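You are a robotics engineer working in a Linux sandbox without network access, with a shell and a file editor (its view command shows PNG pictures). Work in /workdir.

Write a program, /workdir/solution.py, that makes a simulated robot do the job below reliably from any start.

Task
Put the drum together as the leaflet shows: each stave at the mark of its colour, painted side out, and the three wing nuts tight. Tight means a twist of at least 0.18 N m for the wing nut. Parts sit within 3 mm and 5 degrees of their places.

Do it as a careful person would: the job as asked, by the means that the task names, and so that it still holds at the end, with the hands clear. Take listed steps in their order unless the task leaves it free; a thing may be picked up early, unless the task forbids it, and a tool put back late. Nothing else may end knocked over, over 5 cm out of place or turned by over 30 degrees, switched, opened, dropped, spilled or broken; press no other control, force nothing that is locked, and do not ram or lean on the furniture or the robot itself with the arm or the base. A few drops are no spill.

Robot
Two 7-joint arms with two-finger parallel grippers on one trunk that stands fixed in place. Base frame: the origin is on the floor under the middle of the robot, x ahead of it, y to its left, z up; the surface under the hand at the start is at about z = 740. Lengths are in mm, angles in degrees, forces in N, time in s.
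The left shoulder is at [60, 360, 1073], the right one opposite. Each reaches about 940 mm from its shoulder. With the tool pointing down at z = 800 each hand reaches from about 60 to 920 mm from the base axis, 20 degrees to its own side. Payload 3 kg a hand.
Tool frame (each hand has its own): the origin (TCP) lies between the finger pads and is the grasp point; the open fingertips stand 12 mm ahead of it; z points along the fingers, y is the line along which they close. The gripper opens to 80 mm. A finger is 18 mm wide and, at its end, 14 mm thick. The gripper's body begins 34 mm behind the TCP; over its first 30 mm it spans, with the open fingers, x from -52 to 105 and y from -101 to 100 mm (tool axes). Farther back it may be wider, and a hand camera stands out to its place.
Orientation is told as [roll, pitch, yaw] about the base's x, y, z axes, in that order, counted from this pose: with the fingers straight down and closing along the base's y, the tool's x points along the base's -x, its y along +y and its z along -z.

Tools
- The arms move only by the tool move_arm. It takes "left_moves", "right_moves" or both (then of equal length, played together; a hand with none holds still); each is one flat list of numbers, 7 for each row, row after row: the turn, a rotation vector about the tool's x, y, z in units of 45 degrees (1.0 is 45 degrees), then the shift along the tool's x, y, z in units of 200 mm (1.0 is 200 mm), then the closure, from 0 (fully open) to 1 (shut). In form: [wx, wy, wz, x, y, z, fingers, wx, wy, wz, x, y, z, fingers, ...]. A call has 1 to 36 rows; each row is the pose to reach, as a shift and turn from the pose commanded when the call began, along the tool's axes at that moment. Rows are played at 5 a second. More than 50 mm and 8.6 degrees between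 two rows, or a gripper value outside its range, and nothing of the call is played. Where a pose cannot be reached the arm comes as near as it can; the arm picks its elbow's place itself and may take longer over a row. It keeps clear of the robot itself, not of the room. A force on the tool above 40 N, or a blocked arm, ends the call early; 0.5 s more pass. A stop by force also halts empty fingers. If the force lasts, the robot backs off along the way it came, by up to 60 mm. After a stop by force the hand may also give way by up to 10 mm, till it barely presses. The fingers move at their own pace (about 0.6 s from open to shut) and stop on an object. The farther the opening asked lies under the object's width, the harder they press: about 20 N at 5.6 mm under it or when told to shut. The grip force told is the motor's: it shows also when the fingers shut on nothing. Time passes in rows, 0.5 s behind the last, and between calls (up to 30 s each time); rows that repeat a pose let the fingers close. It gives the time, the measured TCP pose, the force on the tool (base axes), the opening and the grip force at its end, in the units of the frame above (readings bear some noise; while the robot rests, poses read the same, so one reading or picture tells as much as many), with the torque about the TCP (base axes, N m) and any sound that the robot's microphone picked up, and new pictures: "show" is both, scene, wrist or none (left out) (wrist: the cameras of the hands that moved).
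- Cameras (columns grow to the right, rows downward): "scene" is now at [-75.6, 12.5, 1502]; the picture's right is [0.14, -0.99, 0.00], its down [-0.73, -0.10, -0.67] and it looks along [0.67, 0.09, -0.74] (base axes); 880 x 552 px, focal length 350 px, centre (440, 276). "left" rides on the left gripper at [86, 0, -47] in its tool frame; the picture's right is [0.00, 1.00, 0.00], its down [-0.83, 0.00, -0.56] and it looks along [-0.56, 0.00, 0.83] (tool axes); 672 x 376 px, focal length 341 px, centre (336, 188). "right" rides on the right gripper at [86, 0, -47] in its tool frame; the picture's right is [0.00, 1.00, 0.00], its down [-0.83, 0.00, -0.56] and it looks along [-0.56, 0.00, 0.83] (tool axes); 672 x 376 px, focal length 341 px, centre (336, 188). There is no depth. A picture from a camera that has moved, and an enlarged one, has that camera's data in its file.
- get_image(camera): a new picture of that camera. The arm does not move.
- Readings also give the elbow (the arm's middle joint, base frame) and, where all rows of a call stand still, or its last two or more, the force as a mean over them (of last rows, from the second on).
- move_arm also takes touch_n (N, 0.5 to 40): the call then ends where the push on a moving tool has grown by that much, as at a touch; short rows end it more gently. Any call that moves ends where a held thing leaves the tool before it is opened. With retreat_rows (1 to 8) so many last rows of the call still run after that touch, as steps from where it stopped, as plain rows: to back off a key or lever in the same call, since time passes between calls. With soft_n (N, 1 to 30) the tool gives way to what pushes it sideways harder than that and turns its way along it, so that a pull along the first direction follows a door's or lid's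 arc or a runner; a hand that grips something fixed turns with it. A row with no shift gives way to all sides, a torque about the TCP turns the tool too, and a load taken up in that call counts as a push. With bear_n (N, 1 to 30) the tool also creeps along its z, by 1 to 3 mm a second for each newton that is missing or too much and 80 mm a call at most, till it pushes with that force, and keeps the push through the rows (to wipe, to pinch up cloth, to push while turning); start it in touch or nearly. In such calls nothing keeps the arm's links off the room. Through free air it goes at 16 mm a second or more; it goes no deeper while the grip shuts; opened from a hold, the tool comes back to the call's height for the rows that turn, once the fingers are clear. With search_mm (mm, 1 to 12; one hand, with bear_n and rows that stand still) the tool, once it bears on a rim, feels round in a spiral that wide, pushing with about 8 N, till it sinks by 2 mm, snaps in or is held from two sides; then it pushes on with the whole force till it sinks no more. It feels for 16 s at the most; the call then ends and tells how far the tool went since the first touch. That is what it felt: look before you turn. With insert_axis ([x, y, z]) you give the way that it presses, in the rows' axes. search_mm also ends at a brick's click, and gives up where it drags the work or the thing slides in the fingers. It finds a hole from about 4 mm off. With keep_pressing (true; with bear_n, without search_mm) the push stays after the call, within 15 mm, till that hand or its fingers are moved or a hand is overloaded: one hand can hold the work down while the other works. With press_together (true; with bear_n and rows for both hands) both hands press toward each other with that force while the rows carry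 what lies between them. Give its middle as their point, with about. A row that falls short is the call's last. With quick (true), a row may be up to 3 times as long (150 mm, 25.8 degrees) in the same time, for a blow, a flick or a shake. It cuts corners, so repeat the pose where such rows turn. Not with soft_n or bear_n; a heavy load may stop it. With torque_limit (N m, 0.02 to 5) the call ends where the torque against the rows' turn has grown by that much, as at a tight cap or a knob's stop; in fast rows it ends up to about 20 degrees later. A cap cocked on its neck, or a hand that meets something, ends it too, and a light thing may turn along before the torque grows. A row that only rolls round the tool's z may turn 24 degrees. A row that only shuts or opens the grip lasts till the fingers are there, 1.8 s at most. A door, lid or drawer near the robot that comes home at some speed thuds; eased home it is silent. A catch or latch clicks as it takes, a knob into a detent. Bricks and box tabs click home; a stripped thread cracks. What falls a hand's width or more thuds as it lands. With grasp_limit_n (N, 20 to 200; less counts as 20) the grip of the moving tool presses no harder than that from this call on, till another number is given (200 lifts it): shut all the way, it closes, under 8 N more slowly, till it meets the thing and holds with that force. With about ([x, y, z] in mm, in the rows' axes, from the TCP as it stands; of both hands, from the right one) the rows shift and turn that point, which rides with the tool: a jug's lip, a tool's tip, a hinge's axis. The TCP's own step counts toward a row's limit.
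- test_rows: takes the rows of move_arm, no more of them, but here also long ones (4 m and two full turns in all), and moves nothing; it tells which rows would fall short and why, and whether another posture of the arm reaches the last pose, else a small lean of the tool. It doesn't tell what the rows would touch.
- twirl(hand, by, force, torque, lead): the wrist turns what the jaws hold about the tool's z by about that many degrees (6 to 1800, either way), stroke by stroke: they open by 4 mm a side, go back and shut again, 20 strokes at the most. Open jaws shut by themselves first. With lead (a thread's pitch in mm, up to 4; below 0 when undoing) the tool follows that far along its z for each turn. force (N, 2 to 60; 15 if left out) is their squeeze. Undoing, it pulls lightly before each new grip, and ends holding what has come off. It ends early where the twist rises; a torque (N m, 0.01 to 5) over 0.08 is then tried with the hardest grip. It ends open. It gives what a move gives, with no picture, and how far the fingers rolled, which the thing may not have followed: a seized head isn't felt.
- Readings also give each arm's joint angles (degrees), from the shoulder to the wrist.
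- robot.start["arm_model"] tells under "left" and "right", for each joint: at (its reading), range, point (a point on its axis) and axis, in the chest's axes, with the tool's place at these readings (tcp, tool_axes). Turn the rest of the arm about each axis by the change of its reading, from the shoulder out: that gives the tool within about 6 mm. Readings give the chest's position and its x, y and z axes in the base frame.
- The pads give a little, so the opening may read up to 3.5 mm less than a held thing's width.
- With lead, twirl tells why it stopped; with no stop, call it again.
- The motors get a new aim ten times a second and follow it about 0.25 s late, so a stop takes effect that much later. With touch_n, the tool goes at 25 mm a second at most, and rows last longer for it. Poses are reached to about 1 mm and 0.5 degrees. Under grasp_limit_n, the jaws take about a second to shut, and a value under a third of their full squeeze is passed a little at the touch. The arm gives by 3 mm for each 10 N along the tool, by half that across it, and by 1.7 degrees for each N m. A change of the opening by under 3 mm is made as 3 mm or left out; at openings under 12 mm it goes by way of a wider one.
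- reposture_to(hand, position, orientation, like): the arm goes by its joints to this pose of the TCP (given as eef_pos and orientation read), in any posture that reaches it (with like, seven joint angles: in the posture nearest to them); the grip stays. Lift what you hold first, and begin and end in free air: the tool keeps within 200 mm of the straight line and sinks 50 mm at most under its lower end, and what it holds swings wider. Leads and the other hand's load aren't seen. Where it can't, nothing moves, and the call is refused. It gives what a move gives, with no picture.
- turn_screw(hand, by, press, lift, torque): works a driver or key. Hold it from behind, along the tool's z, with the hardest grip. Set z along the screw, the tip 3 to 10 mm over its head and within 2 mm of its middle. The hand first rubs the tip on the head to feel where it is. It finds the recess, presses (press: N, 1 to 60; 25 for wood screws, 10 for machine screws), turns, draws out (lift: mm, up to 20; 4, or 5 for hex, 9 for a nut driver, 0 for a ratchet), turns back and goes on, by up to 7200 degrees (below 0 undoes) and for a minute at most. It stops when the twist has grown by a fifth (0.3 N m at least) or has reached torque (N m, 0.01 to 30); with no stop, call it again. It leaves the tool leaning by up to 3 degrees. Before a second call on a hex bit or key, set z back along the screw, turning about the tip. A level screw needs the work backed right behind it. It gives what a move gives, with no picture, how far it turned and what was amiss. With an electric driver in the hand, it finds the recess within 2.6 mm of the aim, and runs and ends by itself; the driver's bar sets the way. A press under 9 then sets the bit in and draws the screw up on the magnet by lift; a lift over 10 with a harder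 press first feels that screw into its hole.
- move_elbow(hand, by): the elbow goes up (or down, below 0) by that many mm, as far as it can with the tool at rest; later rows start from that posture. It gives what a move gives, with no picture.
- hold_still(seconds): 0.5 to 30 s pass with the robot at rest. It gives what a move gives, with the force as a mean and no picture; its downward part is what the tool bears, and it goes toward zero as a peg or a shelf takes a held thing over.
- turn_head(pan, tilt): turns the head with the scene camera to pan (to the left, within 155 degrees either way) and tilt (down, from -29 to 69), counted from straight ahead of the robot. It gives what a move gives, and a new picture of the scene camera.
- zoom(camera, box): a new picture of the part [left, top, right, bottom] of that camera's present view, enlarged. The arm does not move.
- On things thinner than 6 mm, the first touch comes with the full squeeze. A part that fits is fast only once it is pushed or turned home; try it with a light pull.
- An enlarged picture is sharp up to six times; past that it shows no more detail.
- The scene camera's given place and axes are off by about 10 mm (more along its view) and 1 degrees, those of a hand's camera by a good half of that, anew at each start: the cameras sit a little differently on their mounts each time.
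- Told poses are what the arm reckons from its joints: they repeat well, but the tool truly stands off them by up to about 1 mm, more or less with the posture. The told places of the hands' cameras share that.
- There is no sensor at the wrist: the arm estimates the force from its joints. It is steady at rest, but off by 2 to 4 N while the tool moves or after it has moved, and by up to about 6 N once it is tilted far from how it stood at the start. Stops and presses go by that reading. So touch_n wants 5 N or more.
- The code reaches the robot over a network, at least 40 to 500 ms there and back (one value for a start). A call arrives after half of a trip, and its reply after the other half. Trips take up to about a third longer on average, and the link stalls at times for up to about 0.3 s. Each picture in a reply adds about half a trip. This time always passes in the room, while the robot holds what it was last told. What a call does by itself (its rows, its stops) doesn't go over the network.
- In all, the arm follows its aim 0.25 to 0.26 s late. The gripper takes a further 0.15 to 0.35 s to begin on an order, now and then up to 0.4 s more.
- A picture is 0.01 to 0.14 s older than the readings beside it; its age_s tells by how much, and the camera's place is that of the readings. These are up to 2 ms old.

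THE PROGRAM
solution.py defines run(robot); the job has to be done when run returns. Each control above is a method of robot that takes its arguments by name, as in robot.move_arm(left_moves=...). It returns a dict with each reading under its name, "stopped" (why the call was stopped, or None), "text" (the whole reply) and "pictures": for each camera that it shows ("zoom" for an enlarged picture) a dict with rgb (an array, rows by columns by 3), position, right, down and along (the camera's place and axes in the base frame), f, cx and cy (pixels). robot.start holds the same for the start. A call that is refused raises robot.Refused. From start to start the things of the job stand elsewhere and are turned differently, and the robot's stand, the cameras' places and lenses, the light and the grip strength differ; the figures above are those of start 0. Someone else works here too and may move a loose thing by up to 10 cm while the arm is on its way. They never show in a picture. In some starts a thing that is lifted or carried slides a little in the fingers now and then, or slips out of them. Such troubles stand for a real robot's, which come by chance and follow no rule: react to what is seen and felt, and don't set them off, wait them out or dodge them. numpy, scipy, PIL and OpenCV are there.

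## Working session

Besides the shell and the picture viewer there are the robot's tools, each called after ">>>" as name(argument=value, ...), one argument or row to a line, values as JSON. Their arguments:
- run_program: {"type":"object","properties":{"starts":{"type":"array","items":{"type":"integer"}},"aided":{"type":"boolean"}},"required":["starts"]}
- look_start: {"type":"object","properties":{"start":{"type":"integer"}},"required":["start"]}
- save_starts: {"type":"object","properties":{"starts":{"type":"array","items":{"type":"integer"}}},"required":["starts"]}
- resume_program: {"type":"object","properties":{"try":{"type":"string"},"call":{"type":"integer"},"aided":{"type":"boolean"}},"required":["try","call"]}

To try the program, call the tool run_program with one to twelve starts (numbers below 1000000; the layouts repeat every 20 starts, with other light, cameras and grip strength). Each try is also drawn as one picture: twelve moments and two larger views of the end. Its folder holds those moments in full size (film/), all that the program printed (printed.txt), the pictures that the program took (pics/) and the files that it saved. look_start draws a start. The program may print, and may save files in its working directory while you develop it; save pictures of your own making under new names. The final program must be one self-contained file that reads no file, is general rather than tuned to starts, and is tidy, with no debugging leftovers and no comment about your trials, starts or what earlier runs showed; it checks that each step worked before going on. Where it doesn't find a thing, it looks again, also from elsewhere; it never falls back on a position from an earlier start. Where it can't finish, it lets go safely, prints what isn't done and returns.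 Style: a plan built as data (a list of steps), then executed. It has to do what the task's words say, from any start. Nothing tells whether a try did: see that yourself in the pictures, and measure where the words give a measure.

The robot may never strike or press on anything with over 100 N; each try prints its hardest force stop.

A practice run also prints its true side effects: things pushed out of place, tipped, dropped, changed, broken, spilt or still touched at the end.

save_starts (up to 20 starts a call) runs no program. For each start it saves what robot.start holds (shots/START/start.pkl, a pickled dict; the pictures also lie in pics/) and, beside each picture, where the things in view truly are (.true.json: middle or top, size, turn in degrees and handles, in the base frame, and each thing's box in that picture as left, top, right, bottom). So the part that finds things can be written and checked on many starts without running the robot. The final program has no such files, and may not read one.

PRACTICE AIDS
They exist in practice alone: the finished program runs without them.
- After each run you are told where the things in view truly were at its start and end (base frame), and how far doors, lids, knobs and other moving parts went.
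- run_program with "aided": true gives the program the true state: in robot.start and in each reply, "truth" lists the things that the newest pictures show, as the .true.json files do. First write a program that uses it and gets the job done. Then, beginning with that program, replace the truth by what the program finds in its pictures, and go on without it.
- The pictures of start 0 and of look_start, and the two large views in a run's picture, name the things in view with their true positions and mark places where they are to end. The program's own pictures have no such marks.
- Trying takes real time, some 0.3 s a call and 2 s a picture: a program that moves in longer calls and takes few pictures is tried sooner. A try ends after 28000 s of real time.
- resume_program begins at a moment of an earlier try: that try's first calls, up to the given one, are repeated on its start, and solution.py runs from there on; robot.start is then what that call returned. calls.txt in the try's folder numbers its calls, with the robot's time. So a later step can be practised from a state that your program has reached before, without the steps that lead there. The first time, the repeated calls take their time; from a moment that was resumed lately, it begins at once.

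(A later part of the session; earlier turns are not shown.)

```bash
cd /workdir && cat src/h_work.py
```

```text
# ---------------------------------------------------------------- the work

FULL_TWIST, DRAG = 0.55, 1.5
NUT_SEAT, NUT_START = 191.0, 196.0
OVER_NUT = pose(15.5 * Z, FINGERS_DOWN)
ANY_WAY = span(180, 15)[1:]


class Step:
    """One line of the plan: an action of the worker's, and for a part its seat, a pose in the base's frame.

    entry is how far above the seat the part first meets what takes it, above how far it is held to be
    aimed, and short how far it may be let go. turns are the turns about its axis that leave it
    the same, and lean is how far the tool may lean meanwhile.
    """

    def __init__(self, action, kind, seat=None, entry=0.0, above=50.0, short=0.0, turns=(0,), lean=20.0, colour=None):
        self.action, self.kind, self.colour = action, kind, colour
        self.seat, self.entry, self.above, self.short, self.turns, self.lean = seat, entry, above, short, turns, lean
        self.part, self.done = None, False

    @property
    def name(self):
        return f"{self.colour} {self.kind}" if self.colour else self.kind

    def fits(self, part, base):
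        """Whether the part is in this step's seat. A nut may be anywhere on its thread."""
        local = inv(base.pose @ self.seat) @ part.pose
        off = middle_of(part, local) - part.shape.cloud.mean(0)
        if self.kind == "nut":
            off[2] -= np.clip(off[2], NUT_SEAT - NUT_START, 0)
        upright = abs(local[2, 2]) if self.kind == "buffer" else local[2, 2]
        turned = min(abs(wrap(heading(local[:, 0]) - a)) for a in self.turns)
        return part.name == self.name and norm(off) < 3.5 and upright > 0.995 and turned < 8


def make_plan(marks):
    """The leaflet's steps, in its order. marks are the colours at the base's nine slots."""
    slots = [spin(Z, 20 + 40 * k - 90) @ shift(0, SLOT_RADIUS + 0.65, BASE_HEIGHT + STAVE_LENGTH) for k in range(9)]
    rods = [polar(ROD_RADIUS, 120 * k) for k in range(3)]
    return [
        *(Step("place", "stave", slot, entry=TENON, above=154, lean=42, colour=colour)
          for colour in ("red", "white", "blue") for slot, mark in zip(slots, marks) if mark == colour),
        Step("place", "ring", shift(z=140), entry=6.4, above=34, turns=ANY_WAY),
        Step("place", "head", shift(z=154), entry=7, above=34, turns=ANY_WAY),
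        Step("place", "hoop", shift(z=163), entry=24, above=50, short=6, turns=(0, 120, 240)),
        *(Step("place", "buffer", pose(rod + 179 * Z), entry=21, above=46, turns=ANY_WAY, lean=28) for rod in rods),
        *(Step("place", "nut", pose(rod + NUT_START * Z), entry=4, above=30, turns=ANY_WAY, lean=3) for rod in rods),
        Step("run_down", "running down of the nuts"),
        Step("tighten", "tightening of the nuts"),
    ]


class Worker:
    def __init__(self, robot):
        self.rig = Rig(robot)
        self.bench = Bench(self.rig)
        self.planner = Planner(self.rig, self.bench)
        self.router = Router(self.planner)
        self.plan, self.origin, self.idle = [], None, {hand: [] for hand in HANDS}

    # ---- looking

    def prepare(self):
        """Finds the base, sets the three cameras right on it, finds the parts and makes the plan."""
        rig, bench = self.rig, self.bench
        for hand in HANDS:
            start = rig.tool(hand)
            rig.move(hand, raised(start, max(1100 - start[2, 3], 0)), self.planner.parking(hand), step=45)
        wide, overview = rig.look_wide(), bench.overview()
        if find_base(overview, bench.base) < SHOWS["base"]:
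            raise Trouble("the base is not in sight")
        seen_base = bench.base.pose
        bench.base.pose = level(raised(seen_base, TABLE - seen_base[2, 3]))
        for hand in "right", "left":
            self.planner.call_up(hand)
            target, views = at(bench.base.pose) + BASE_HEIGHT * Z, []
            for yaw, aside, opening in (-45, -90, 80), (-20, 110, 30), (45, 90, 55), (20, -110, 15):
                axes = downward(heading(target - rig.arms[hand].points[0]) + yaw)
                rig.move(hand, pose(target - axes @ apply(CAMERA, [aside, 0, 345]), axes), opening=opening)
                views.append(rig.look(hand))
            bench.calibrate(hand, views)
        bench.take_stock(wide, overview, seen_base)
        self.plan = make_plan(bench.marks)

    def look_round(self, spot):
        """Pictures of a spot from two sides, by the nearer hand."""
        rig, views = self.rig, []
        hand = min(HANDS, key=lambda h: norm(rig.arms[h].points[0] - spot))
        self.planner.call_up(hand)
        for yaw in -65, 65:
            axes = downward(heading(spot - rig.arms[hand].points[0]) + yaw)
            tool = pose(spot - axes @ apply(CAMERA, (self.bench.floor + 350 - spot[2]) * Z), axes)
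            with contextlib.suppress(Trouble):
                self.planner.travel(hand, self.planner.drawn_in(rig.arms[hand], tool), 80)
                views.append(rig.look(hand))
        return views

    def survey(self):
        """Looks at all things anew, seeks those that are not where they were, and notes which steps still hold."""
        bench = self.bench
        self.clear_hands()
        overview = bench.overview()
        bench.track_base(overview)
        bench.track_rack(overview)
        likely = [middle_of(p)[:2] for p in bench.missing() if norm(middle_of(p)[:2]) > 200][:1] + [at(bench.base.pose)[:2]]
        for k, spot in enumerate(likely + list(grid([480, 720], [-280, 20, 320]))):
            if k >= len(likely) and not bench.missing():
                break
            views = [overview] + self.look_round(np.r_[spot, bench.floor + 40])
            bench.review(views, [p for p in bench.parts if not p.covered])
            bench.find_missing(views, spot + [[-230], [230]])
            if k == len(likely) - 1:
                bench.find_missing([overview])
        for step in self.plan:
            if step.action == "place" and not (step.part and step.part.covered):
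                step.part = next((p for p in bench.bodies if step.fits(p, bench.base)), None)
                step.done = step.part is not None
        for part in bench.parts:
            part.placed = any(step.part is part for step in self.plan)

    def sight(self, hand, part, hemmed=False):
        """Measures the base and the held part in one pair of pictures. Among its like, the part is left to the hand's camera."""
        rig, bench = self.rig, self.bench
        load = apply(rig.where(part), part.shape.cloud)
        close, scene = rig.look(hand), rig.look_at(np.concatenate([bench.drum_outline(), load]))
        bench.track_base(scene, close)
        if hemmed:
            bench.refine_held([close], part)
        else:
            bench.track_held([close, scene], part)

    # ---- taking and leaving

    def pick(self, move):
        """Takes the part. Tells whether it was where the move was planned for."""
        rig, bench, planner = self.rig, self.bench, self.planner
        hand, part, planned = move.hand, move.part, move.part.pose
        planner.tried.append(planned @ move.grasp.tool)
        planner.call_up(hand)
        planner.travel(hand, backed(planned @ move.grasp.tool, 38), move.grasp.opening)
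        bench.relocate(rig.look(hand), part)
        if displacement(part, planned) > 7:
            return False
        grasp = min(planner.grasps(part), key=move.grasp.unlikeness)
        tool = part.pose @ grasp.tool
        if norm(turn_of(inv(rig.tool(hand)) @ tool)) > 12:
            return False
        rig.move(hand, backed(tool, 26))
        if rig.feel_way(hand, tool, 4) > 2.5:
            rig.move(hand, backed(tool, 38))
            raise Trouble(f"something is in the way of the fingers at the {part.name}")
        if grasp.flush:
            rig.feel_way(hand, raised(tool, -4), 1, 5)
        width = rig.set_fingers(hand, 0)
        if not (3 < width < grasp.opening - 3 if grasp.rough else abs(width - grasp.width) < 3):
            rig.set_fingers(hand, grasp.opening)
            rig.move(hand, backed(tool, 38))
            raise Trouble(f"the fingers missed the {part.name}")
        self.origin = part.pose
        self.take(hand, part, grasp)
        if rig.feel_way(hand, raised(rig.tool(hand), 24), 5, 14) > 8:
            rig.feel_way(hand, tool)
            self.let_go(hand, grasp.opening)
            raise Trouble(f"the {part.name} does not come away")
        return True

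    def take(self, hand, part, grasp):
        self.rig.take(hand, part)
        part.pose = shift(y=-(part.pose @ grasp.tool)[1, 3]) @ part.pose

    def let_go(self, hand, opening):
        self.rig.release(hand)
        self.rig.set_fingers(hand, opening)
        self.rig.move(hand, backed(self.rig.tool(hand), 38), step=12)

    def put_down(self, hand, part, goal, opening):
        rig = self.rig
        self.planner.travel(hand, raised(goal @ inv(part.pose), 25))
        self.bench.track_held([rig.look(hand)], part)
        rig.feel_way(hand, raised(goal @ inv(part.pose), 7), 4)
        rig.feel_way(hand, raised(goal @ inv(part.pose), -3), 1, 5)
        rig.move(hand, raised(rig.tool(hand), 1))
        self.let_go(hand, opening)
        part.pose = self.router.settled(part, goal)

    def clear_hands(self):
        """Puts back what the hands hold, and parks them."""
        for hand, part in self.rig.held.items():
            if part:
                grasp = Grasp(inv(part.pose), min(self.rig.opening(hand) + 14, 80), self.rig.opening(hand))
                move = self.router.racking(part, hand, grasp)
                try:
                    self.put_down(hand, part, move.goal if move else self.origin, grasp.opening)
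                except Trouble:
                    if part.hand:
                        self.rig.feel_way(hand, raised(self.rig.tool(hand), -300), 5)
                        self.let_go(hand, grasp.opening)
                    part.known = False
        for hand in sorted(HANDS, key=lambda h: -self.rig.tool(h)[2, 3]):
            self.planner.park(hand)

    def hand_over(self, giver, part, grasp):
        rig, bench, taker = self.rig, self.bench, other(giver)
        self.planner.travel(giver, self.router.meeting(giver, inv(part.pose)) @ inv(part.pose))
        bench.track_held([rig.look(giver)], part)
        rig.move(taker, backed(rig.where(part) @ grasp.tool, 150), backed(rig.where(part) @ grasp.tool, 38), opening=grasp.opening)
        bench.track_held([rig.look(taker)], part)
        tool = rig.where(part) @ grasp.tool
        if rig.feel_way(taker, tool, 4) > 3 or abs(rig.set_fingers(taker, 0) - grasp.width) > 3:
            rig.set_fingers(taker, grasp.opening)
            rig.move(taker, backed(tool, 150))
            raise Trouble(f"the {taker} hand missed the {part.name}")
        rig.release(giver)
        self.take(taker, part, grasp)
        rig.set_fingers(giver, 66)
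        rig.move(giver, backed(rig.tool(giver), 120), step=15)
        self.planner.park(giver)

    # ---- the steps

    def insert(self, hand, part, step, seat):
        """Brings the held part over its seat and lowers it in, trying round about where it meets an edge."""
        rig, bench = self.rig, self.bench
        outward = seat[:3, 1] * 6 if step.kind == "stave" else np.zeros(3)

        def aim(rise, aside=np.zeros(3)):
            return raised(bench.base.pose @ pose(aside) @ seat @ inv(part.pose), rise)

        for _ in range(3):
            self.planner.travel(hand, aim(step.above, outward))
            self.sight(hand, part)
            if norm((at(aim(step.above, outward)) - at(rig.tool(hand)))[:2]) < 12:
                break
        points = part.shape.cloud[abs(part.shape.cloud[:, 2] - part.shape.cloud[:, 2].min()) < 1]
        for nudge in [(0, 0), (0, 0), *polar(0.9, [0, 180, 90, 270])[:, :2], *polar(1.7, span(180, 45)[1:])[:, :2]]:
            rig.move(hand, aim(step.above - 8, outward))
            if rig.feel_way(hand, aim(step.entry + 9, outward), 5) > 4:
                raise Trouble(f"the {part.name} met something on its way down")
            self.sight(hand, part, step.kind == "stave")
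            aside = seat[:3, :2] @ nudge
            rig.settle(hand, aim(step.entry + 3, aside), apply(part.pose, points))
            rig.feel_way(hand, raised(rig.tool(hand), -7), 1)
            proud = (rig.tool(hand) - aim(0))[2, 3]
            if proud < step.entry - 2:
                rig.feel_way(hand, raised(rig.tool(hand), -proud - 4), 2, 9)
                proud = (rig.tool(hand) - aim(0))[2, 3]
            if proud < step.short + 2.9:
                return
            rig.move(hand, raised(rig.tool(hand), step.entry + 8 - proud), aim(step.entry + 9, outward), step=6)
            rig.move(hand, aim(step.above, outward), step=15)
            self.sight(hand, part)
        raise Trouble(f"the {part.name} does not go in")

    def place(self, step):
        """Brings a part for the step one move nearer to its seat."""
        bench, move = self.bench, self.router.first_move(step)
        hand, part, grasp, seat = move.hand, move.part, move.grasp, inv(bench.base.pose) @ move.goal
        if not self.pick(move):
            return
        if not move.seats:
            self.put_down(hand, part, move.goal, grasp.opening)
            if part.kind == "stave" and (grasp.rough or displacement(part, move.goal) > 5):
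                self.survey()
            return
        if move.second:
            self.hand_over(hand, part, move.second)
            hand, grasp = other(hand), move.second
        self.insert(hand, part, step, seat)
        if step.kind == "nut":
            self.start_nut(hand, part, seat)
        else:
            self.let_go(hand, grasp.width + 10)
            part.pose = bench.base.pose @ seat
        step.part, step.done, part.placed = part, True, True
        self.check_seat(hand, part)
        for earlier in self.plan[:self.plan.index(step)]:
            earlier.part.covered |= earlier.kind != step.kind

    def check_seat(self, hand, part):
        close = self.rig.look(hand)
        if part.kind == "nut" or not self.bench.seated([close], part):
            self.bench.track_base(self.rig.look_at(self.bench.drum_outline()), close)
            if not self.bench.seated([close], part):
                raise Trouble(f"the {part.name} does not sit right")

    # ---- the nuts

    def start_nut(self, hand, nut, seat):
        """Turns the nut, which sits on the rod's tip, onto the thread and leaves it."""
        turned, _ = self.rig.roll(hand, 250, 12, bear_n=5)
        self.rig.release(hand)
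        nut.pose = pose(at(self.bench.base.pose @ seat) - PITCH * turned / 360 * Z, level(nut.pose)[:3, :3])
        self.rig.set_fingers(hand, WINGS_OPEN)
        self.leave_nut(hand, nut)

    def grip_barrel(self, hand, nut):
        """Takes the nut by its barrel, with the wings between the fingers, which drive them where the barrel slips.

        Returns how far the wrist can turn from there.
        """
        rig, arm = self.rig, self.rig.arms[hand]
        tool = min(nut.pose @ spin(Z, [68, 248]) @ OVER_NUT, key=lambda t: abs(arm.wrist(t) - 55))
        if abs(arm.wrist(tool) - arm.wrist(rig.tool(hand))) > 10:
            rig.roll(hand, arm.wrist(rig.tool(hand)) - arm.wrist(tool), 22)
        rig.move(hand, tool)
        if not 13 < rig.set_fingers(hand, 0) < 30:
            rig.set_fingers(hand, WINGS_OPEN)
            raise Trouble("the fingers missed a nut's barrel")
        return 150 + arm.wrist(tool)

    def stroke(self, hand, nut, by, each):
        """Turns the gripped nut on. Tells whether the twist stopped the hand."""
        turned, stopped = self.rig.roll(hand, by, each, torque_limit=FULL_TWIST)
        sinks = np.clip(nut.pose[2, 3] - self.bench.floor - NUT_SEAT, 0, PITCH * turned / 360)
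        nut.pose = raised(nut.pose, -sinks) @ spin(Z, -turned)
        return stopped

    def slack(self, nut):
        """How far the nut can be turned before it may meet its buffer."""
        return 360 * (nut.pose[2, 3] - self.bench.floor - NUT_SEAT - 0.3) / PITCH

    def pull_tight(self, hand, nut):
        """Turns the nut bit by bit till the wrist bears the full twist or the whole drum turns along.

        The drum takes well over the twist that is asked to be turned on the table. Returns the nut's own turn, or None.
        """
        rig, bench = self.rig, self.bench
        turned, room, unseen, drag, twists = 0, 0, 0, 0, [0.2, 0.2]
        while drag < DRAG and min(twists[-3:]) < FULL_TWIST and turned < 1200:
            if room < 20:
                rig.set_fingers(hand, WINGS_OPEN)
                self.idle[hand].append(rig.moment(hand)[2])
                room = self.grip_barrel(hand, nut)
                bench.track_drag(hand, nut, unseen)
                unseen = 0
            by = np.interp(max(twists[-2:]), [0.1, 0.2, 0.35], [20, 10, 5])
            stopped = self.stroke(hand, nut, by, 4)
            twists.append(max(rig.moment(hand)[2] - np.median(self.idle[hand]), 0.2 * stopped))
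            turned, room, unseen = turned + by, room - by, unseen + by
            if max(twists[-2:]) > 0.1:
                drag, unseen = bench.track_drag(hand, nut, unseen), 0
        rig.set_fingers(hand, WINGS_OPEN)
        return turned - drag if turned < 1200 else None

    def reach_nut(self, nut):
        """Brings the open fingers of the handier hand round the wings of a nut on its rod. Returns that hand."""
        rig, planner = self.rig, self.planner
        ways = [(planner.strain(hand, tool, WINGS_OPEN, nut) + planner.parked(hand), hand, tool)
                for hand in HANDS for tool in nut.pose @ spin(Z, [0, 180]) @ OVER_NUT]
        _, hand, tool = min(ways, key=lambda w: w[0])
        grasp = inv(nut.pose) @ tool
        planner.call_up(hand)
        planner.travel(hand, backed(tool, 42), WINGS_OPEN)
        self.idle[hand].append(rig.moment(hand)[2])
        self.check_seat(hand, nut)
        rig.move(hand, backed(nut.pose @ grasp, 28))
        if rig.feel_way(hand, nut.pose @ grasp, 4) > 3:
            raise Trouble("something is in the way of the fingers at a nut")
        return hand

    def leave_nut(self, hand, nut):
        """Lifts the open fingers off, and turns the hand so that its camera faces the wings."""
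        rig, wrist = self.rig, self.rig.arms[hand].wrist
        tools = [t for t in nut.pose @ spin(Z, [0, 180]) @ OVER_NUT if abs(wrist(t)) < 150]
        tool = min(tools, key=lambda t: abs(wrist(t) - wrist(rig.tool(hand))))
        rig.move(hand, backed(rig.tool(hand), 20), backed(tool, 42))
        self.idle[hand].append(rig.moment(hand)[2])

    def nuts(self):
        return [step.part for step in self.plan if step.kind == "nut"]

    def run_down(self, step):
        """Turns each nut down till it nearly meets its buffer, so that the hoop stays level."""
        for nut in reversed(self.nuts()):
            if self.slack(nut) > 30:
                hand, stopped = self.reach_nut(nut), False
                while self.slack(nut) > 30 and not stopped:
                    stopped = self.stroke(hand, nut, min(self.slack(nut), self.grip_barrel(hand, nut)), 20)
                    self.rig.set_fingers(hand, WINGS_OPEN)
                    self.bench.track_drag(hand, nut, 8)
                self.leave_nut(hand, nut)
        step.done = True

    def tighten(self, step):
        """Goes round the nuts till one has been pulled tight and the other two are found tight after it."""
        firm = 0
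        for nut in self.nuts() * 4:
            hand = self.reach_nut(nut)
            turned = self.pull_tight(hand, nut)
            self.leave_nut(hand, nut)
            firm = 0 if turned is None else firm + 1 if turned < 60 else 1
            if firm == 3:
                step.done = True
                return
        raise Trouble("the nuts do not get tight")

    # ---- the whole job

    def do(self, step):
        for _ in range(8):
            getattr(self, step.action)(step)
            if step.done:
                return
        raise Trouble(f"the {step.name} does not get to its place")

    def carry_out(self):
        """Works through the plan. After a trouble it looks anew, till that has been in vain too often."""
        furthest = in_vain = 0
        for attempt in range(20):
            try:
                if attempt:
                    self.survey()
                for step in self.plan:
                    if not step.done:
                        self.do(step)
                return
            except Trouble as trouble:
                print(trouble)
            done = sum(step.done for step in self.plan)
            furthest, in_vain = max(furthest, done), 1 if done > furthest else in_vain + 1
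            if in_vain > 5:
                return


def run(robot):
    worker = Worker(robot)
    worker.prepare()
    worker.carry_out()
    worker.clear_hands()
    print("not done:", [step.name for step in worker.plan if not step.done])
```

```bash
cd /workdir && cat src/c_vision.py
```

```text
# ---------------------------------------------------------------- vision

ROUND = ("ring", "head", "buffer")


class Body:
    """A thing with a shape. Its pose is in the base frame, or in the tool's frame while a hand holds it."""

    def __init__(self, kind, shape, frame, hand=None):
        self.kind, self.shape, self.pose, self.hand = kind, shape, frame, hand
        self.colour, self.known, self.placed, self.covered = None, True, False, False

    @property
    def name(self):
        return f"{self.colour} {self.kind}" if self.colour else self.kind


class Mount:
    """How a camera truly sits, from where it is told to be and in its own axes."""

    def __init__(self, frame=np.eye(4)):
        self.pose = frame


class View:
    """A picture, with the poses of the tools, and the fingers and arms as they stood at its time."""

    def __init__(self, picture, mount, tools=None, fingers=(), arms=()):
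        self.rgb = np.asarray(picture["rgb"])
        self.f, self.centre = float(picture["f"]), np.array([picture["cx"], picture["cy"]], float)
        u, _, v = np.linalg.svd(np.column_stack([picture[k] for k in ("right", "down", "along")]))
        self.told, self.mount, self.tools = pose(picture["position"], u @ v), mount, tools or {}
        self.fingers, self.arms = list(fingers), list(arms)
        self.size = np.array(self.rgb.shape[1::-1])
        self.image = cv2.GaussianBlur(np.sqrt(self.rgb.astype(np.float32) + 8) * 20, (0, 0), 0.6)
        self.fields, self.explained = {}, None

    @property
    def pose(self):
        return self.told @ self.mount.pose

    def carrier(self, body):
        return self.tools[body.hand] if body.hand else np.eye(4)

    def pixels(self, local):
        return self.centre + self.f * local[..., :2] / np.maximum(local[..., 2:], 1)

    def project(self, points):
        return self.pixels(apply(inv(self.pose), points))

    def inside(self, pixels, margin=3):
        return ((pixels > margin) & (pixels < self.size - margin)).all(-1)

    def rays(self, pixels):
        flat = (np.asarray(pixels, float) - self.centre) / self.f
        return np.concatenate([flat, np.ones_like(flat[..., :1])], -1) @ self.pose[:3, :3].T

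    def on_level(self, pixels, height):
        rays = self.rays(pixels)
        return at(self.pose) + rays * (height - self.pose[2, 3]) / np.minimum(rays[..., 2:], -1e-3)

    def scale(self, point):
        """Pixels to the mm at that point."""
        return self.f / max(apply(inv(self.pose), point)[2], 30)

    def read(self, image, pixels):
        spots = (np.clip(pixels, -9, 9000) - 0.5).astype(np.float32)
        return cv2.remap(image, spots[..., 0], spots[..., 1], cv2.INTER_LINEAR, borderMode=cv2.BORDER_REPLICATE)

    def edge_map(self):
        """The picture's edges, with their direction as a doubled angle, so that clutter cancels."""
        slopes = [cv2.Sobel(cv2.GaussianBlur(self.image, (0, 0), 0.9), cv2.CV_16S, *order, scale=2) for order in ((1, 0), (0, 1))]
        xx, yy, xy = (np.einsum("ijk,ijk->ij", slopes[a], slopes[b], dtype=np.float32) / 768 for a, b in ((0, 0), (1, 1), (0, 1)))
        power = np.sqrt(xx + yy) + 1e-6
        floor = max(2.5 * float(np.median(power[::3, ::3])), 1.2)
        weight = (cv2.Canny(*slopes, 16 * floor, 24 * floor, L2gradient=True) > 0) * np.minimum(1, power / (2 * floor)) / power ** 2
        edges = np.dstack([(xx - yy) * weight, 2 * xy * weight])
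        if self.explained is not None:
            edges[(edges * self.explained).sum(2) > 60 * np.hypot(edges[..., 0], edges[..., 1])] = 0
        return edges

    def field(self, blur):
        """Nearness to the edges."""
        blur = round(1.3 ** round(np.log(max(blur, 1)) / np.log(1.3)), 2)
        if blur not in self.fields:
            edges = self.fields[0] if self.fields else self.edge_map()
            field = cv2.GaussianBlur(edges, (0, 0), blur) * np.float32(2.5 * blur)
            field /= np.maximum(1, np.hypot(field[..., :1], field[..., 1:]))
            self.fields = {**dict(list(self.fields.items())[-2:]), 0: edges, blur: field}
        return self.fields[blur]

    def agreement(self, points, blur):
        """How well each row of points, which lie along a straight line, runs along the picture's edges."""
        pixels = self.project(points)
        near = self.read(self.field(blur * self.scale(points[len(points) // 2, 0])), pixels)
        return ((near * doubled(pixels[:, -1:] - pixels[:, :1])).sum(2) * self.inside(pixels)).mean(1)

    def discount(self, bodies, others, width=1.2):
        """From now on, leaves out the picture's edges that lie within that width of these bodies' edges."""
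        self.fields, self.explained = {}, np.zeros(self.rgb.shape[:2] + (2,), np.int8)
        for body in bodies:
            edges, frame = self.showing(body, others), self.carrier(body) @ body.pose
            ends = [self.project(apply(frame, edges[:, 0] + by * edges[:, 1])) for by in (-3, 3)]
            thickness = max(round(2 * width * self.scale(apply(frame, body.shape.cloud.mean(0)))), 2)
            for first, last, way in zip(*(np.int32(16 * end - 8).tolist() for end in ends), doubled(ends[1] - ends[0])):
                cv2.line(self.explained, first, last, (100 * way).tolist(), thickness, shift=4)

    def hidden(self, points, bodies, own=None):
        """Which points lie behind the solids of these bodies or behind the robot."""
        eye, out = at(self.pose), np.zeros(len(points), bool)
        for body in list(bodies) + self.fingers + self.arms:
            if not body.shape.solids or not body.known or not len(points):
                continue
            back = inv(self.carrier(body) @ body.pose)
            planes = np.concatenate(body.shape.solids)
            first = np.cumsum([0] + [len(s) for s in body.shape.solids[:-1]])
            source = apply(back, eye)
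            rays = apply(back, points) - source
            middle = body.shape.cloud.mean(0)
            size = np.linalg.norm(body.shape.cloud - middle, axis=1).max() + 3
            near = np.linalg.norm(np.cross(unit(rays), middle - source), axis=1) < size
            if near.any():
                room = -planes[:, 3] - planes[:, :3] @ source - (0.3 if body is own else 0)
                slope = rays[near] @ planes[:, :3].T
                reach = room / np.where(abs(slope) < 1e-9, 1e-9, slope)
                enter = np.maximum.reduceat(np.where(slope <= -1e-9, reach, 0), first, 1)
                leave = np.minimum.reduceat(np.where(slope > -1e-9, reach, 0.997), first, 1)
                out[near] |= (np.maximum(enter, 0) < np.minimum(leave, 0.997)).any(1)
        return out

    def showing(self, body, others):
        """The body's edge samples that this view should show."""
        frame = self.carrier(body) @ body.pose
        edges = body.shape.edges
        keep = facing(edges, body.shape.smooth, apply(inv(frame), at(self.pose)))
        local = apply(inv(self.pose) @ frame, edges[:, 0])
        edges = edges[keep & self.inside(self.pixels(local)) & (local[:, 2] > 20)]
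        blockers = [b for b in others if b is not body] + [body]
        return edges[~self.hidden(apply(frame, edges[:, 0]), blockers, body)]

    def colour(self, points, others=()):
        """The middling colour at those of the points that are in sight, or None."""
        pixels = self.project(points)
        pixels = pixels[self.inside(pixels) & ~self.hidden(points, others)]
        return np.median(self.read(self.rgb, pixels[None])[0], 0) if len(pixels) > 2 else None


def doubled(along):
    """The doubled angle of the normal to a way in the picture, as a unit vector."""
    u, v = np.moveaxis(unit(along), -1, 0)
    return np.stack([v * v - u * u, -2 * u * v], -1)


def facing(edges, smooth, eyes):
    """Which edge samples can show from each eye, all in the shape's own frame."""
    first, second = (eyes @ edges[:, k].T > (edges[:, 0] * edges[:, k]).sum(1) for k in (2, 3))
    return np.where(smooth, first != second, first | second)


def tint(rgb):
    """Log ratios of red and of blue to green."""
    logs = np.log(np.asarray(rgb, np.float32) + 4)
    return logs[..., [0, 2]] - logs[..., 1:2]


PAINTS = {"red": (1.15, -0.2), "blue": (-0.35, 0.58), "white": (0.0, -0.06), "wood": (0.22, -0.42)}


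def paint_map(rgb):
    """For each colour, the number of the paint that it is most like."""
    return np.linalg.norm(tint(rgb)[..., None, :] - np.array(list(PAINTS.values()), np.float32), axis=-1).argmin(-1)


def paint_of(rgb):
    return None if rgb is None else list(PAINTS)[paint_map(rgb)]


def scores(view, body, frames, blur, edges=None, most=160):
    """For each pose of the body, how well its edges lie on the picture's, from -1 to 1.

    Without edges, those are taken that face the camera in each pose.
    """
    world = view.carrier(body) @ frames
    free = edges is None
    if free:
        edges = body.shape.edges[~body.shape.smooth]
    edges = edges[np.random.default_rng(0).permutation(len(edges))[:most]].astype(np.float32)
    out = np.zeros(len(frames))
    if len(edges) < 6:
        return out
    field = view.field(blur * view.scale(apply(world[len(world) // 2], edges[:, 0].mean(0))))
    for start in range(0, len(frames), 2000):
        local = (inv(view.pose) @ world[start:start + 2000]).astype(np.float32)
        points = local[:, :3, :3] @ edges[:, 0].T + local[:, :3, 3:]
        ways = local[:, :3, :3] @ edges[:, 1].T
        du, dv = (ways[:, k] * points[:, 2] - points[:, k] * ways[:, 2] for k in (0, 1))
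        pixels = view.pixels(points.transpose(0, 2, 1))
        seen = facing(edges, False, at(inv(local))) if free else np.ones(du.shape, bool)
        use = seen & view.inside(pixels) & (points[:, 2] > 20)
        near = view.read(field, pixels)
        agree = (near[..., 0] * (dv * dv - du * du) - near[..., 1] * 2 * du * dv) / (du * du + dv * dv + 1e-6)
        out[start:start + 2000] = (agree * use).sum(1) / np.maximum(use.sum(1), 0.5 * seen.sum(1) + 1)
    return out


def peaks(frames, values, count, apart, points):
    """The best poses, leaving out those that carry the points to within apart of a better one."""
    spots = frames[:, :3, :3] @ np.transpose(points) + frames[:, :3, 3:]
    values, out = values.copy(), []
    while len(out) < count and values.max() > 0:
        best = int(values.argmax())
        out.append(frames[best])
        values[np.linalg.norm(spots - spots[best], axis=1).max(1) < apart] = 0
    return out


def support(views, body, others):
    """How much of what should show of the body does show, up to 1; 0 where too little is in sight."""
    total = count = 0
    for view in views:
        edges = view.showing(body, others)
        total += len(edges) * scores(view, body, body.pose[None], 0.45, edges, 600)[0]
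        count += len(edges)
    return total / max(count, 30)


def edge_candidates(view, body, edges, reach):
    """For each sample: its pixel, its normal, and the offsets and weights of the picture's edges along that."""
    frame = inv(view.pose) @ view.carrier(body) @ body.pose
    local = apply(frame, edges[:, 0])
    pixels = view.pixels(local)
    along = unit(view.pixels(local + 0.05 * edges[:, 1] @ frame[:3, :3].T) - pixels)
    across = along[:, ::-1] * [1, -1]
    reach = np.clip(reach * view.f / local[:, 2], 2, 30)
    steps = span(reach.max() + 3, 0.5)
    spots = pixels[:, None] + steps[:, None] * across[:, None]
    profile = sum(view.read(view.image, spots + k * along[:, None]) for k in (-2, -1, 0, 1, 2)) / 5
    slope = np.linalg.norm(ndimage.gaussian_filter1d(profile, 1.4, axis=1, order=1, mode="nearest"), axis=2)
    before, here, after = slope[:, :-2], slope[:, 1:-1], slope[:, 2:]
    strength = here * ((here > before) & (here >= after) & (abs(steps[1:-1]) <= reach[:, None]))
    offset = steps[1:-1] + 0.25 * (before - after) / np.minimum(before - 2 * here + after, -1e-6)
    best = np.argsort(-strength, 1)[:, :4]
    strength, offset = np.take_along_axis(strength, best, 1), np.take_along_axis(offset, best, 1)
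    if view.explained is not None:
        spots = np.clip(pixels[:, None] + np.clip(offset, -99, 99)[..., None] * across[:, None], 0, view.size - 1).astype(int)
        strength *= (view.explained[spots[..., 1], spots[..., 0]] * doubled(along)[:, None]).sum(2) < 60
    return pixels, across, offset, strength ** 2 / (strength ** 2 + 3.0 ** 2), reach


def fit(views, bodies, free, others=(), reaches=(3, 1.5, 0.8)):
    """Moves bodies and cameras till the bodies' edges lie on the pictures' edges.

    free maps each body or mount that may move to (pivot, spread): a frame in which it shifts and
    turns, and how far it is likely to along and about those axes. With no bodies, the fingers are fitted.
    """
    things = list(free)
    first = [t.pose for t in things]
    spread = np.maximum(np.concatenate([free[t][1] for t in things]), 1e-4)
    state, others = np.zeros(len(spread)), list(dict.fromkeys(list(others) + list(bodies)))
    for reach in reaches:
        found = []
        for view in views:
            for body in bodies or view.fingers:
                edges = view.showing(body, others)
                if len(edges):
                    found.append((view, body, edges[:, 0], *edge_candidates(view, body, edges, reach)))
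        for narrow in 0.5, 0.4, 0.3, 0.25:
            normal, pull = np.diag(spread ** -2.0), -state / spread ** 2
            for view, body, points, pixels, across, offset, weight, width in found:
                world = apply(view.carrier(body) @ body.pose, points)
                local = apply(inv(view.pose), world)
                miss = offset - ((view.pixels(local) - pixels) * across).sum(1)[:, None]
                sigma = np.maximum(narrow * width, 0.6)
                share = weight * np.exp(-0.5 * (miss / sigma[:, None]) ** 2)
                share /= share.sum(1, keepdims=True) + 0.15
                slope = np.column_stack([across, -(across * local[:, :2]).sum(1) / local[:, 2]]) * view.f / local[:, 2:]
                slope = slope @ view.pose[:3, :3].T
                rows = np.zeros((len(points), len(state)))
                for thing, carrier, sign in (body, view.carrier(body), 1), (view.mount, view.told, -1):
                    if thing in free:
                        k = 6 * things.index(thing)
                        pivot = carrier @ free[thing][0]
                        lever = np.cross(world - apply(pivot, state[k:k + 3]), slope) * np.pi / 180
                        rows[:, k:k + 6] = sign * np.hstack([slope @ pivot[:3, :3], lever @ pivot[:3, :3]])
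                trust = 1 / (1.5 + 0.1 * sigma ** 2)
                normal += rows.T @ (rows * (share.sum(1) * trust)[:, None])
                pull += rows.T @ ((share * miss).sum(1) * trust)
            state += np.linalg.solve(normal, pull)
            for k, thing in enumerate(things):
                thing.pose = varied(first[k], free[thing][0], state[6 * k:6 * k + 6])


def resting(shape, axes, floor):
    """The pose over the origin in which the shape, turned like this, touches the floor."""
    middle = axes @ shape.cloud.mean(0)
    return pose([-middle[0], -middle[1], floor - (shape.cloud @ axes[2]).min()], axes)


def spread_out(rests, places, yaws):
    """Each of the poses in rests, turned about the upright by each yaw and moved to each place."""
    turned = (spin(Z, np.asarray(yaws, float))[:, None] @ np.reshape(rests, (1, -1, 4, 4))).reshape(-1, 4, 4)
    return (pose(np.column_stack([places[:, :2], np.zeros(len(places))]))[:, None] @ turned).reshape(-1, 4, 4)


def middle_of(body, frame=None):
    return apply(body.pose if frame is None else frame, body.shape.cloud.mean(0))


def landmarks(body):
    """Points that tell the body's poses apart, but for turns that leave it the same."""
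    middle, size = body.shape.cloud.mean(0), np.ptp(body.shape.cloud, axis=0)
    ways = np.diag(size) / 2
    return middle + (ways[2:] * size[0] / size[2] if body.kind in ROUND else ways) * np.array([[[1]], [[-1]]])


def displacement(body, frame):
    """How far the body is from that pose, at the worst of its landmarks."""
    return float(np.linalg.norm(apply(body.pose, landmarks(body)) - apply(frame, landmarks(body)), axis=-1).max())


def sharpen(views, body, spread, others, reaches=(3, 1.5, 0.8)):
    """Fits one body about its middle and tells how well it then shows."""
    fit(views, [body], {body: (pose(middle_of(body)), spread)}, others, reaches)
    return support(views, body, others)


def hunt(views, body, frames, step, turns, spread, others, count=4, nearby=False):
    """Tries the poses, which lie a step apart, refines the best and returns (support, pose), best first.

    With nearby, the poses are so near the body's present one that the same edges show.
    """
    corners = body.shape.cloud.mean(0) + np.diag(np.ptp(body.shape.cloud, axis=0)) / 2
    corners = corners if len(turns) > 1 else corners[2:]
    around = grid(span(step, step / 3), span(step, step / 3), 0, 0, 0, turns)
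    edges = [view.showing(body, others) if nearby else None for view in views]
    found, before = [], body.pose
    coarse = sum(scores(v, body, frames, 0.55 * step, e) for v, e in zip(views, edges))
    for frame in peaks(frames, coarse, count, 2.5 * step, corners):
        near = varied(frame, pose(middle_of(body, frame)), around)
        body.pose = near[sum(scores(v, body, near, step / 4, e, 300) for v, e in zip(views, edges)).argmax()]
        found.append((sharpen(views, body, spread, others, (step / 2, step / 4, 0.8)), body.pose))
    body.pose = before
    return sorted(found, key=lambda f: -f[0])
```

```bash
cd /workdir && cat src/d_arm.py
```

```text
# ---------------------------------------------------------------- arms

CAMERA = pose([86, 0, -47], np.column_stack([Y, [-0.827, 0, -0.562], [-0.562, 0, 0.827]]))
HAND_BOXES = np.array([[[-20, -102, -70], [20, 102, -34]], [[-32, -102, -110], [32, 102, -70]],
                       [[-52, -16, -84], [0, 16, -46]], [[70, -14, -90], [108, 14, -48]],
                       [[0, -20, -125], [95, 20, -72]], [[-46, -46, -190], [46, 46, -110]]], float)
HAND = sum((box(*corners.T).unseen() for corners in HAND_BOXES), Shape())


class Dropped(Trouble):
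    """The held part has left the fingers."""


def downward(yaw):
    return turn(yaw * Z) @ FINGERS_DOWN


def backed(tool, by):
    return tool @ shift(z=-by)


def raised(frame, by):
    return shift(z=by) @ frame


def hand_boxes(opening):
    y = opening / 2
    fingers = np.array([[[-9, y, -8], [9, y + 14.5, 12]], [[-10.5, y, -34], [10.5, y + 26, -8]]])
    return np.concatenate([fingers, np.sort(fingers * [1, -1, 1], axis=1), HAND_BOXES])


def hand_heights(tool, opening):
    """How low each box of the hand reaches; the first four are the fingers."""
    return tool[2, 3] + (hand_boxes(opening) * tool[2, :3]).min(1).sum(1)


def hand_gaps(tool, opening, cloud, most=45):
    """How far each box of the hand is from the cloud."""
    boxes, local = hand_boxes(opening), apply(inv(tool), cloud)
    local = local[((local > boxes.min((0, 1)) - most) & (local < boxes.max((0, 1)) + most)).all(1), None]
    outside = np.maximum(np.maximum(boxes[:, 0] - local, local - boxes[:, 1]), 0)
    return np.sqrt(np.einsum("ijk,ijk->ij", outside, outside).min(0, initial=most ** 2))


def overhung(tool, cloud, margin):
    """Whether a point of the cloud lies straight above the hand's body, or within that margin of it."""
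    outline = apply(tool, HAND.cloud[::9])
    near = (cloud > outline.min(0) - margin - 15).all(1) & (cloud[:, :2] < outline[:, :2].max(0) + margin + 15).all(1)
    local = apply(inv(tool), cloud[near])
    reach = (HAND_BOXES + [[-margin], [margin]] - local[:, None, None]) / (1e-9 - tool[2, :3])
    return bool((np.maximum(reach.min(2).max(2), 0) < reach.max(2).min(2)).any())


class Arm:
    """One arm's kinematics, as far as they are needed to judge reach and room."""

    def __init__(self, hand, start):
        model = start["arm_model"][hand]
        chest = pose(start["chest position"], np.transpose(start["chest axes"]))
        self.side = 1 if hand == "left" else -1
        self.zero, self.limits = np.array(model["at"], float), np.array(model["range"], float).T
        self.points, self.axes = apply(chest, model["point"]), unit(np.array(model["axis"]) @ chest[:3, :3].T)
        self.tool = chest @ pose(model["tcp"], Rotation.from_matrix(np.transpose(model["tool_axes"])).as_matrix())
        elbow, wrist, last = self.points[[3, 5, 6]]
        inward, back = -self.side * self.axes[5] * np.sign(self.axes[5, 1]), unit(elbow - wrist)
        self.balls = [(4, wrist + 75 * inward, 56), (4, wrist + 70 * inward + 70 * back, 50),
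                      (4, wrist + 45 * inward + 140 * back, 50), (4, wrist + 220 * back, 62),
                      (4, wrist + 300 * back, 65), (3, elbow, 85), (5, wrist, 58),
                      (5, (wrist + last) / 2, 55), (5, backed(self.tool, 215)[:3, 3], 55)]

    def links(self, joints):
        turns = turn(self.axes * (joints - self.zero)[:, None])
        moves = pose(self.points - np.einsum("kij,kj->ki", turns, self.points), turns)
        return np.array(list(itertools.accumulate(moves, np.matmul)))

    def solve(self, tool, joints, rounds=8):
        """Joint angles near the given ones that bring the tool there, or None."""
        joints = np.array(joints, float)
        for _ in range(rounds):
            links = self.links(joints)
            now = links[-1] @ self.tool
            error = np.r_[at(tool) - at(now), 4 * turn_of(tool @ inv(now))]
            if norm(error) < 0.5:
                return joints
            axes = np.einsum("kij,kj->ki", links[:, :3, :3], self.axes)
            points = np.einsum("kij,kj->ki", links[:, :3, :3], self.points) + at(links)
            slope = np.hstack([np.cross(axes, at(now) - points) * np.pi / 180, 4 * axes]).T
            step = slope.T @ np.linalg.solve(slope @ slope.T + 0.02 * np.eye(6), error)
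            joints = np.clip(joints + step * min(1, 25 / abs(step).max()), self.limits[0] + 4, self.limits[1] - 4)
        return None

    def posture(self, tool):
        """Joint angles for that pose with the elbow up, or None."""
        joints = self.zero.copy()
        for frame in self.between(self.tool, tool, 120, 30):
            joints[2] *= 0.5
            joints = self.solve(frame, joints, 14)
            if joints is None:
                break
        return joints

    def bearing(self, tool):
        return heading(at(backed(tool, 207)) - self.points[0]) - 45 * self.side

    def split(self, tool):
        """The tool's lean as a rotation vector, and its yaw counted within the last joint's range."""
        lean = swing(-Z, tool[:3, 2])
        middle = self.bearing(tool)
        return lean, middle + wrap(heading((turn(-lean) @ tool[:3, :3] @ FINGERS_DOWN)[:, 0]) - middle)

    def wrist(self, tool):
        """How far the last joint is from the middle of its range, about; turning a nut on makes it less."""
        return self.split(tool)[1] - self.bearing(tool)

    @staticmethod
    def overbent(joints):
        """Whether the wrist is bent past straight, from where it may come back the wrong way round."""
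        return joints[5] * np.cos(np.radians(joints[4])) < 1

    def stretch(self, tool):
        """How far the wrist is from the shoulder."""
        way = at(backed(tool, 207)) - self.points[0]
        along = way @ tool[:3, 2]
        return float(np.hypot(along, norm(way - along * tool[:3, 2]) - 88))

    def between(self, start, end, step, turn_step):
        """Poses from just after start up to end."""
        (lean0, yaw0), (lean1, yaw1) = self.split(start), self.split(end)
        if norm(turn_of(inv(start) @ end)) < 30:
            yaw1 = yaw0 + wrap(yaw1 - yaw0)
        n = int(np.ceil(max(norm(at(end) - at(start)) / step, np.hypot(norm(lean1 - lean0), yaw1 - yaw0) / turn_step, 0.01)))
        return [pose(at(start) + t * (at(end) - at(start)), turn(lean0 + t * (lean1 - lean0)) @ downward(yaw0 + t * (yaw1 - yaw0)))
                for t in np.arange(1, n + 1) / n]

    def spheres(self, joints):
        links = self.links(joints)
        return np.array([apply(links[k], p) for k, p, _ in self.balls]), np.array([r for _, _, r in self.balls])

    def outline(self, joints):
        """The arm as a shape that hides things."""
        centres, radii = self.spheres(joints)
        ways = unit([w for w in itertools.product((-1, 0, 1), repeat=3) if any(w)])
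        return Shape(solids=[np.column_stack([ways, -ways @ c - r]) for c, r in zip(centres, radii)],
                     cloud=centres[:, None] + 1.2 * radii[:, None, None] * ways)

    def gap(self, joints, tree, floor):
        centres, radii = self.spheres(joints)
        return float((np.minimum(tree.query(centres)[0], centres[:, 2] - floor) - radii).min())


class Rig:
    """The robot: its readings, its moves and its pictures."""

    def __init__(self, robot):
        self.robot, self.reading = robot, robot.start
        self.arms = {hand: Arm(hand, robot.start) for hand in HANDS}
        self.mounts = {camera: Mount() for camera in HANDS + ("scene",)}
        self.closure = dict.fromkeys(HANDS, 0.0)
        self.held, self.grip = dict.fromkeys(HANDS), dict.fromkeys(HANDS, 0.0)
        self.wide = robot.start["pictures"]["scene"]

    def tool(self, hand):
        axes = Rotation.from_euler("xyz", self.reading[hand + "_orientation"], degrees=True).as_matrix()
        return pose(self.reading[hand + "_eef_pos"], axes @ FINGERS_DOWN)

    def opening(self, hand):
        return float(self.reading[hand + "_gripper_width"])

    def force(self, hand):
        return np.array(self.reading[hand + "_contact_force"], float)

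    def moment(self, hand):
        return np.array(self.reading[hand + "_moment"], float)

    def joints(self, hand):
        return np.array(self.reading[hand + "_joint angles"], float)

    def where(self, body):
        return self.tool(body.hand) @ body.pose if body.hand else body.pose

    def ask(self, control, **arguments):
        try:
            reply = getattr(self.robot, control)(**arguments)
        except self.robot.Refused as refusal:
            raise Trouble(f"{control} was refused: {refusal}") from None
        if "left_eef_pos" in reply:
            self.reading = reply
        return reply

    def play(self, hand, path, opening=None, **options):
        """Plays the poses as rows. Tells whether all of them were reached."""
        if opening is not None:
            self.closure[hand] = float(np.clip(1 - opening / 80, 0, 1))
        aim = self.tool(hand)
        while path:
            count = 1
            while count < min(36, len(path)) and norm(turn_of(inv(aim) @ path[count])) < 160:
                count += 1
            steps = [inv(aim) @ frame for frame in path[:count]]
            rows = [float(v) for s in steps for v in (*turn_of(s) / 45, *at(s) / 200, self.closure[hand])]
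            reply = self.ask("move_arm", **{hand + "_moves": rows}, **options)
            self.feel_grip(hand, reply["stopped"] or "")
            if reply["stopped"] or "out of reach" in reply["text"]:
                return False
            aim, path = path[count - 1], path[count:]
        return True

    def roll(self, hand, by, each, **options):
        """Turns the tool about its z, following a thread where it turns forward. Returns the turn and whether it was stopped."""
        start = self.tool(hand)
        angles = np.linspace(0, by, int(np.ceil(abs(by) / each)) + 1)[1:37]
        rows = [float(v) for a in angles for v in (0, 0, a / 45, 0, 0, PITCH * max(a, 0) / 360 / 200, self.closure[hand])]
        stopped = self.ask("move_arm", **{hand + "_moves": rows}, **options)["stopped"]
        self.feel_grip(hand, stopped or "")
        return by / 2 + wrap(heading((inv(start) @ self.tool(hand))[:, 0]) - by / 2), bool(stopped)

    def feel_grip(self, hand, stopped):
        part = self.held[hand]
        if part and ("left the tool" in stopped or self.opening(hand) < 0.6 * self.grip[hand]):
            self.release(hand).known = False
            raise Dropped(f"the {part.name} slipped from the fingers")

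    def take(self, hand, part):
        part.pose, part.hand = inv(self.tool(hand)) @ self.where(part), hand
        self.held[hand], self.grip[hand] = part, self.opening(hand)

    def release(self, hand):
        part = self.held[hand]
        part.pose, part.hand, self.held[hand] = self.where(part), None, None
        return part

    def path(self, hand, stops, step=35.0, turn_step=8.0):
        out = [self.tool(hand)]
        for stop in stops:
            out += self.arms[hand].between(out[-1], stop, step, turn_step)
        return out[1:]

    def move(self, hand, *stops, step=35.0, opening=None, **options):
        """Goes through the poses by straight lines, and has to arrive."""
        path = self.path(hand, stops, step)
        if not self.play(hand, path + path[-1:], opening, **options):
            raise Trouble(f"the {hand} arm fell short: {self.reading['stopped'] or 'out of reach'}")

    def feel_way(self, hand, goal, step=2.0, touch=7.0):
        """Goes slowly toward the pose till something is touched. Returns the way that is left."""
        self.play(hand, self.path(hand, [goal], step, 3), touch_n=touch)
        return norm(at(goal) - at(self.tool(hand)))

    def set_fingers(self, hand, opening):
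        self.play(hand, [self.tool(hand)] * 2, opening)
        return self.opening(hand)

    def settle(self, hand, goal, points, within=0.3, back=Z):
        """Comes up to the pose, again if need be, till the points (in the tool's frame) stand right across the way."""
        for _ in range(4):
            self.move(hand, pose(7 * back) @ goal, goal, step=7)
            miss = apply(self.tool(hand), points) - apply(goal, points)
            if np.linalg.norm(np.cross(miss, back), axis=-1).max() < within:
                break

    def view(self, picture, camera):
        fingers = [Body("fingers", fingers_shape(self.opening(hand)), np.eye(4), hand) for hand in HANDS]
        others = [hand for hand in HANDS if hand != camera]
        arms = [Body("hand", HAND, np.eye(4), hand) for hand in others]
        arms += [Body("arm", self.arms[hand].outline(self.joints(hand)), np.eye(4)) for hand in others]
        return View(picture, self.mounts[camera], {hand: self.tool(hand) for hand in HANDS}, fingers, arms)

    def look(self, hand):
        return self.view(self.ask("get_image", camera=hand)["pictures"][hand], hand)

    def look_wide(self):
        self.wide = self.ask("get_image", camera="scene")["pictures"]["scene"]
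        return self.view(self.wide, "scene")

    def swivel(self, hand):
        """How far the elbow has wandered round from its usual place."""
        return abs(self.joints(hand)[2])

    def unwind(self, hand):
        """Lifts the hand as far as it goes, and brings the arm by its joints to its usual posture, high up."""
        arm, start = self.arms[hand], self.tool(hand)
        self.play(hand, self.path(hand, [raised(start, max(1100 - start[2, 3], 0))], 20))
        way = (at(start) - arm.points[0]) * [1, 1, 0]
        goal = pose(arm.points[0] * [1, 1, 0] + unit(way) * np.clip(norm(way), 420, 600) + 1130 * Z, downward(heading(way)))
        self.ask("reposture_to", hand=hand, position=at(goal).tolist(), orientation=[0.0, 0.0, heading(way)],
                 like=arm.posture(goal).tolist())

    def turn_head(self, pan, tilt):
        self.ask("turn_head", pan=float(pan), tilt=float(tilt))

    def enlarged(self, corner, size):
        bounds = [float(v) for v in (*corner, *(corner + size))]
        return self.ask("zoom", camera="scene", box=bounds)["pictures"]["zoom"]

    def look_at(self, points):
        """An enlarged picture of the scene camera that shows the points."""
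        whole = View(self.wide, self.mounts["scene"])
        pixels = whole.project(points)
        size = whole.size * np.clip(((np.ptp(pixels, axis=0) + 12) / whole.size).max(), 1 / 6, 1)
        corner = np.clip((pixels.min(0) + pixels.max(0) - size) / 2, 0, whole.size - size)
        return self.view(self.enlarged(corner, size), "scene")

    def look_over(self, points, factor=4):
        """The same, put together from several pictures that are each enlarged by the factor."""
        whole = View(self.wide, self.mounts["scene"])
        pixels, size = np.clip(whole.project(points), 0, whole.size), whole.size // factor
        counts = np.ceil(np.ptp(pixels, axis=0) / size).astype(int)
        corner = np.clip(np.round((pixels.min(0) + pixels.max(0) - counts * size) / 2), 0, whole.size - counts * size)
        tiles = [[self.enlarged(corner + size * [i, j], size) for i in range(counts[0])] for j in range(counts[1])]
        return self.view(dict(tiles[0][0], rgb=np.vstack([np.hstack([t["rgb"] for t in row]) for row in tiles])), "scene")
```

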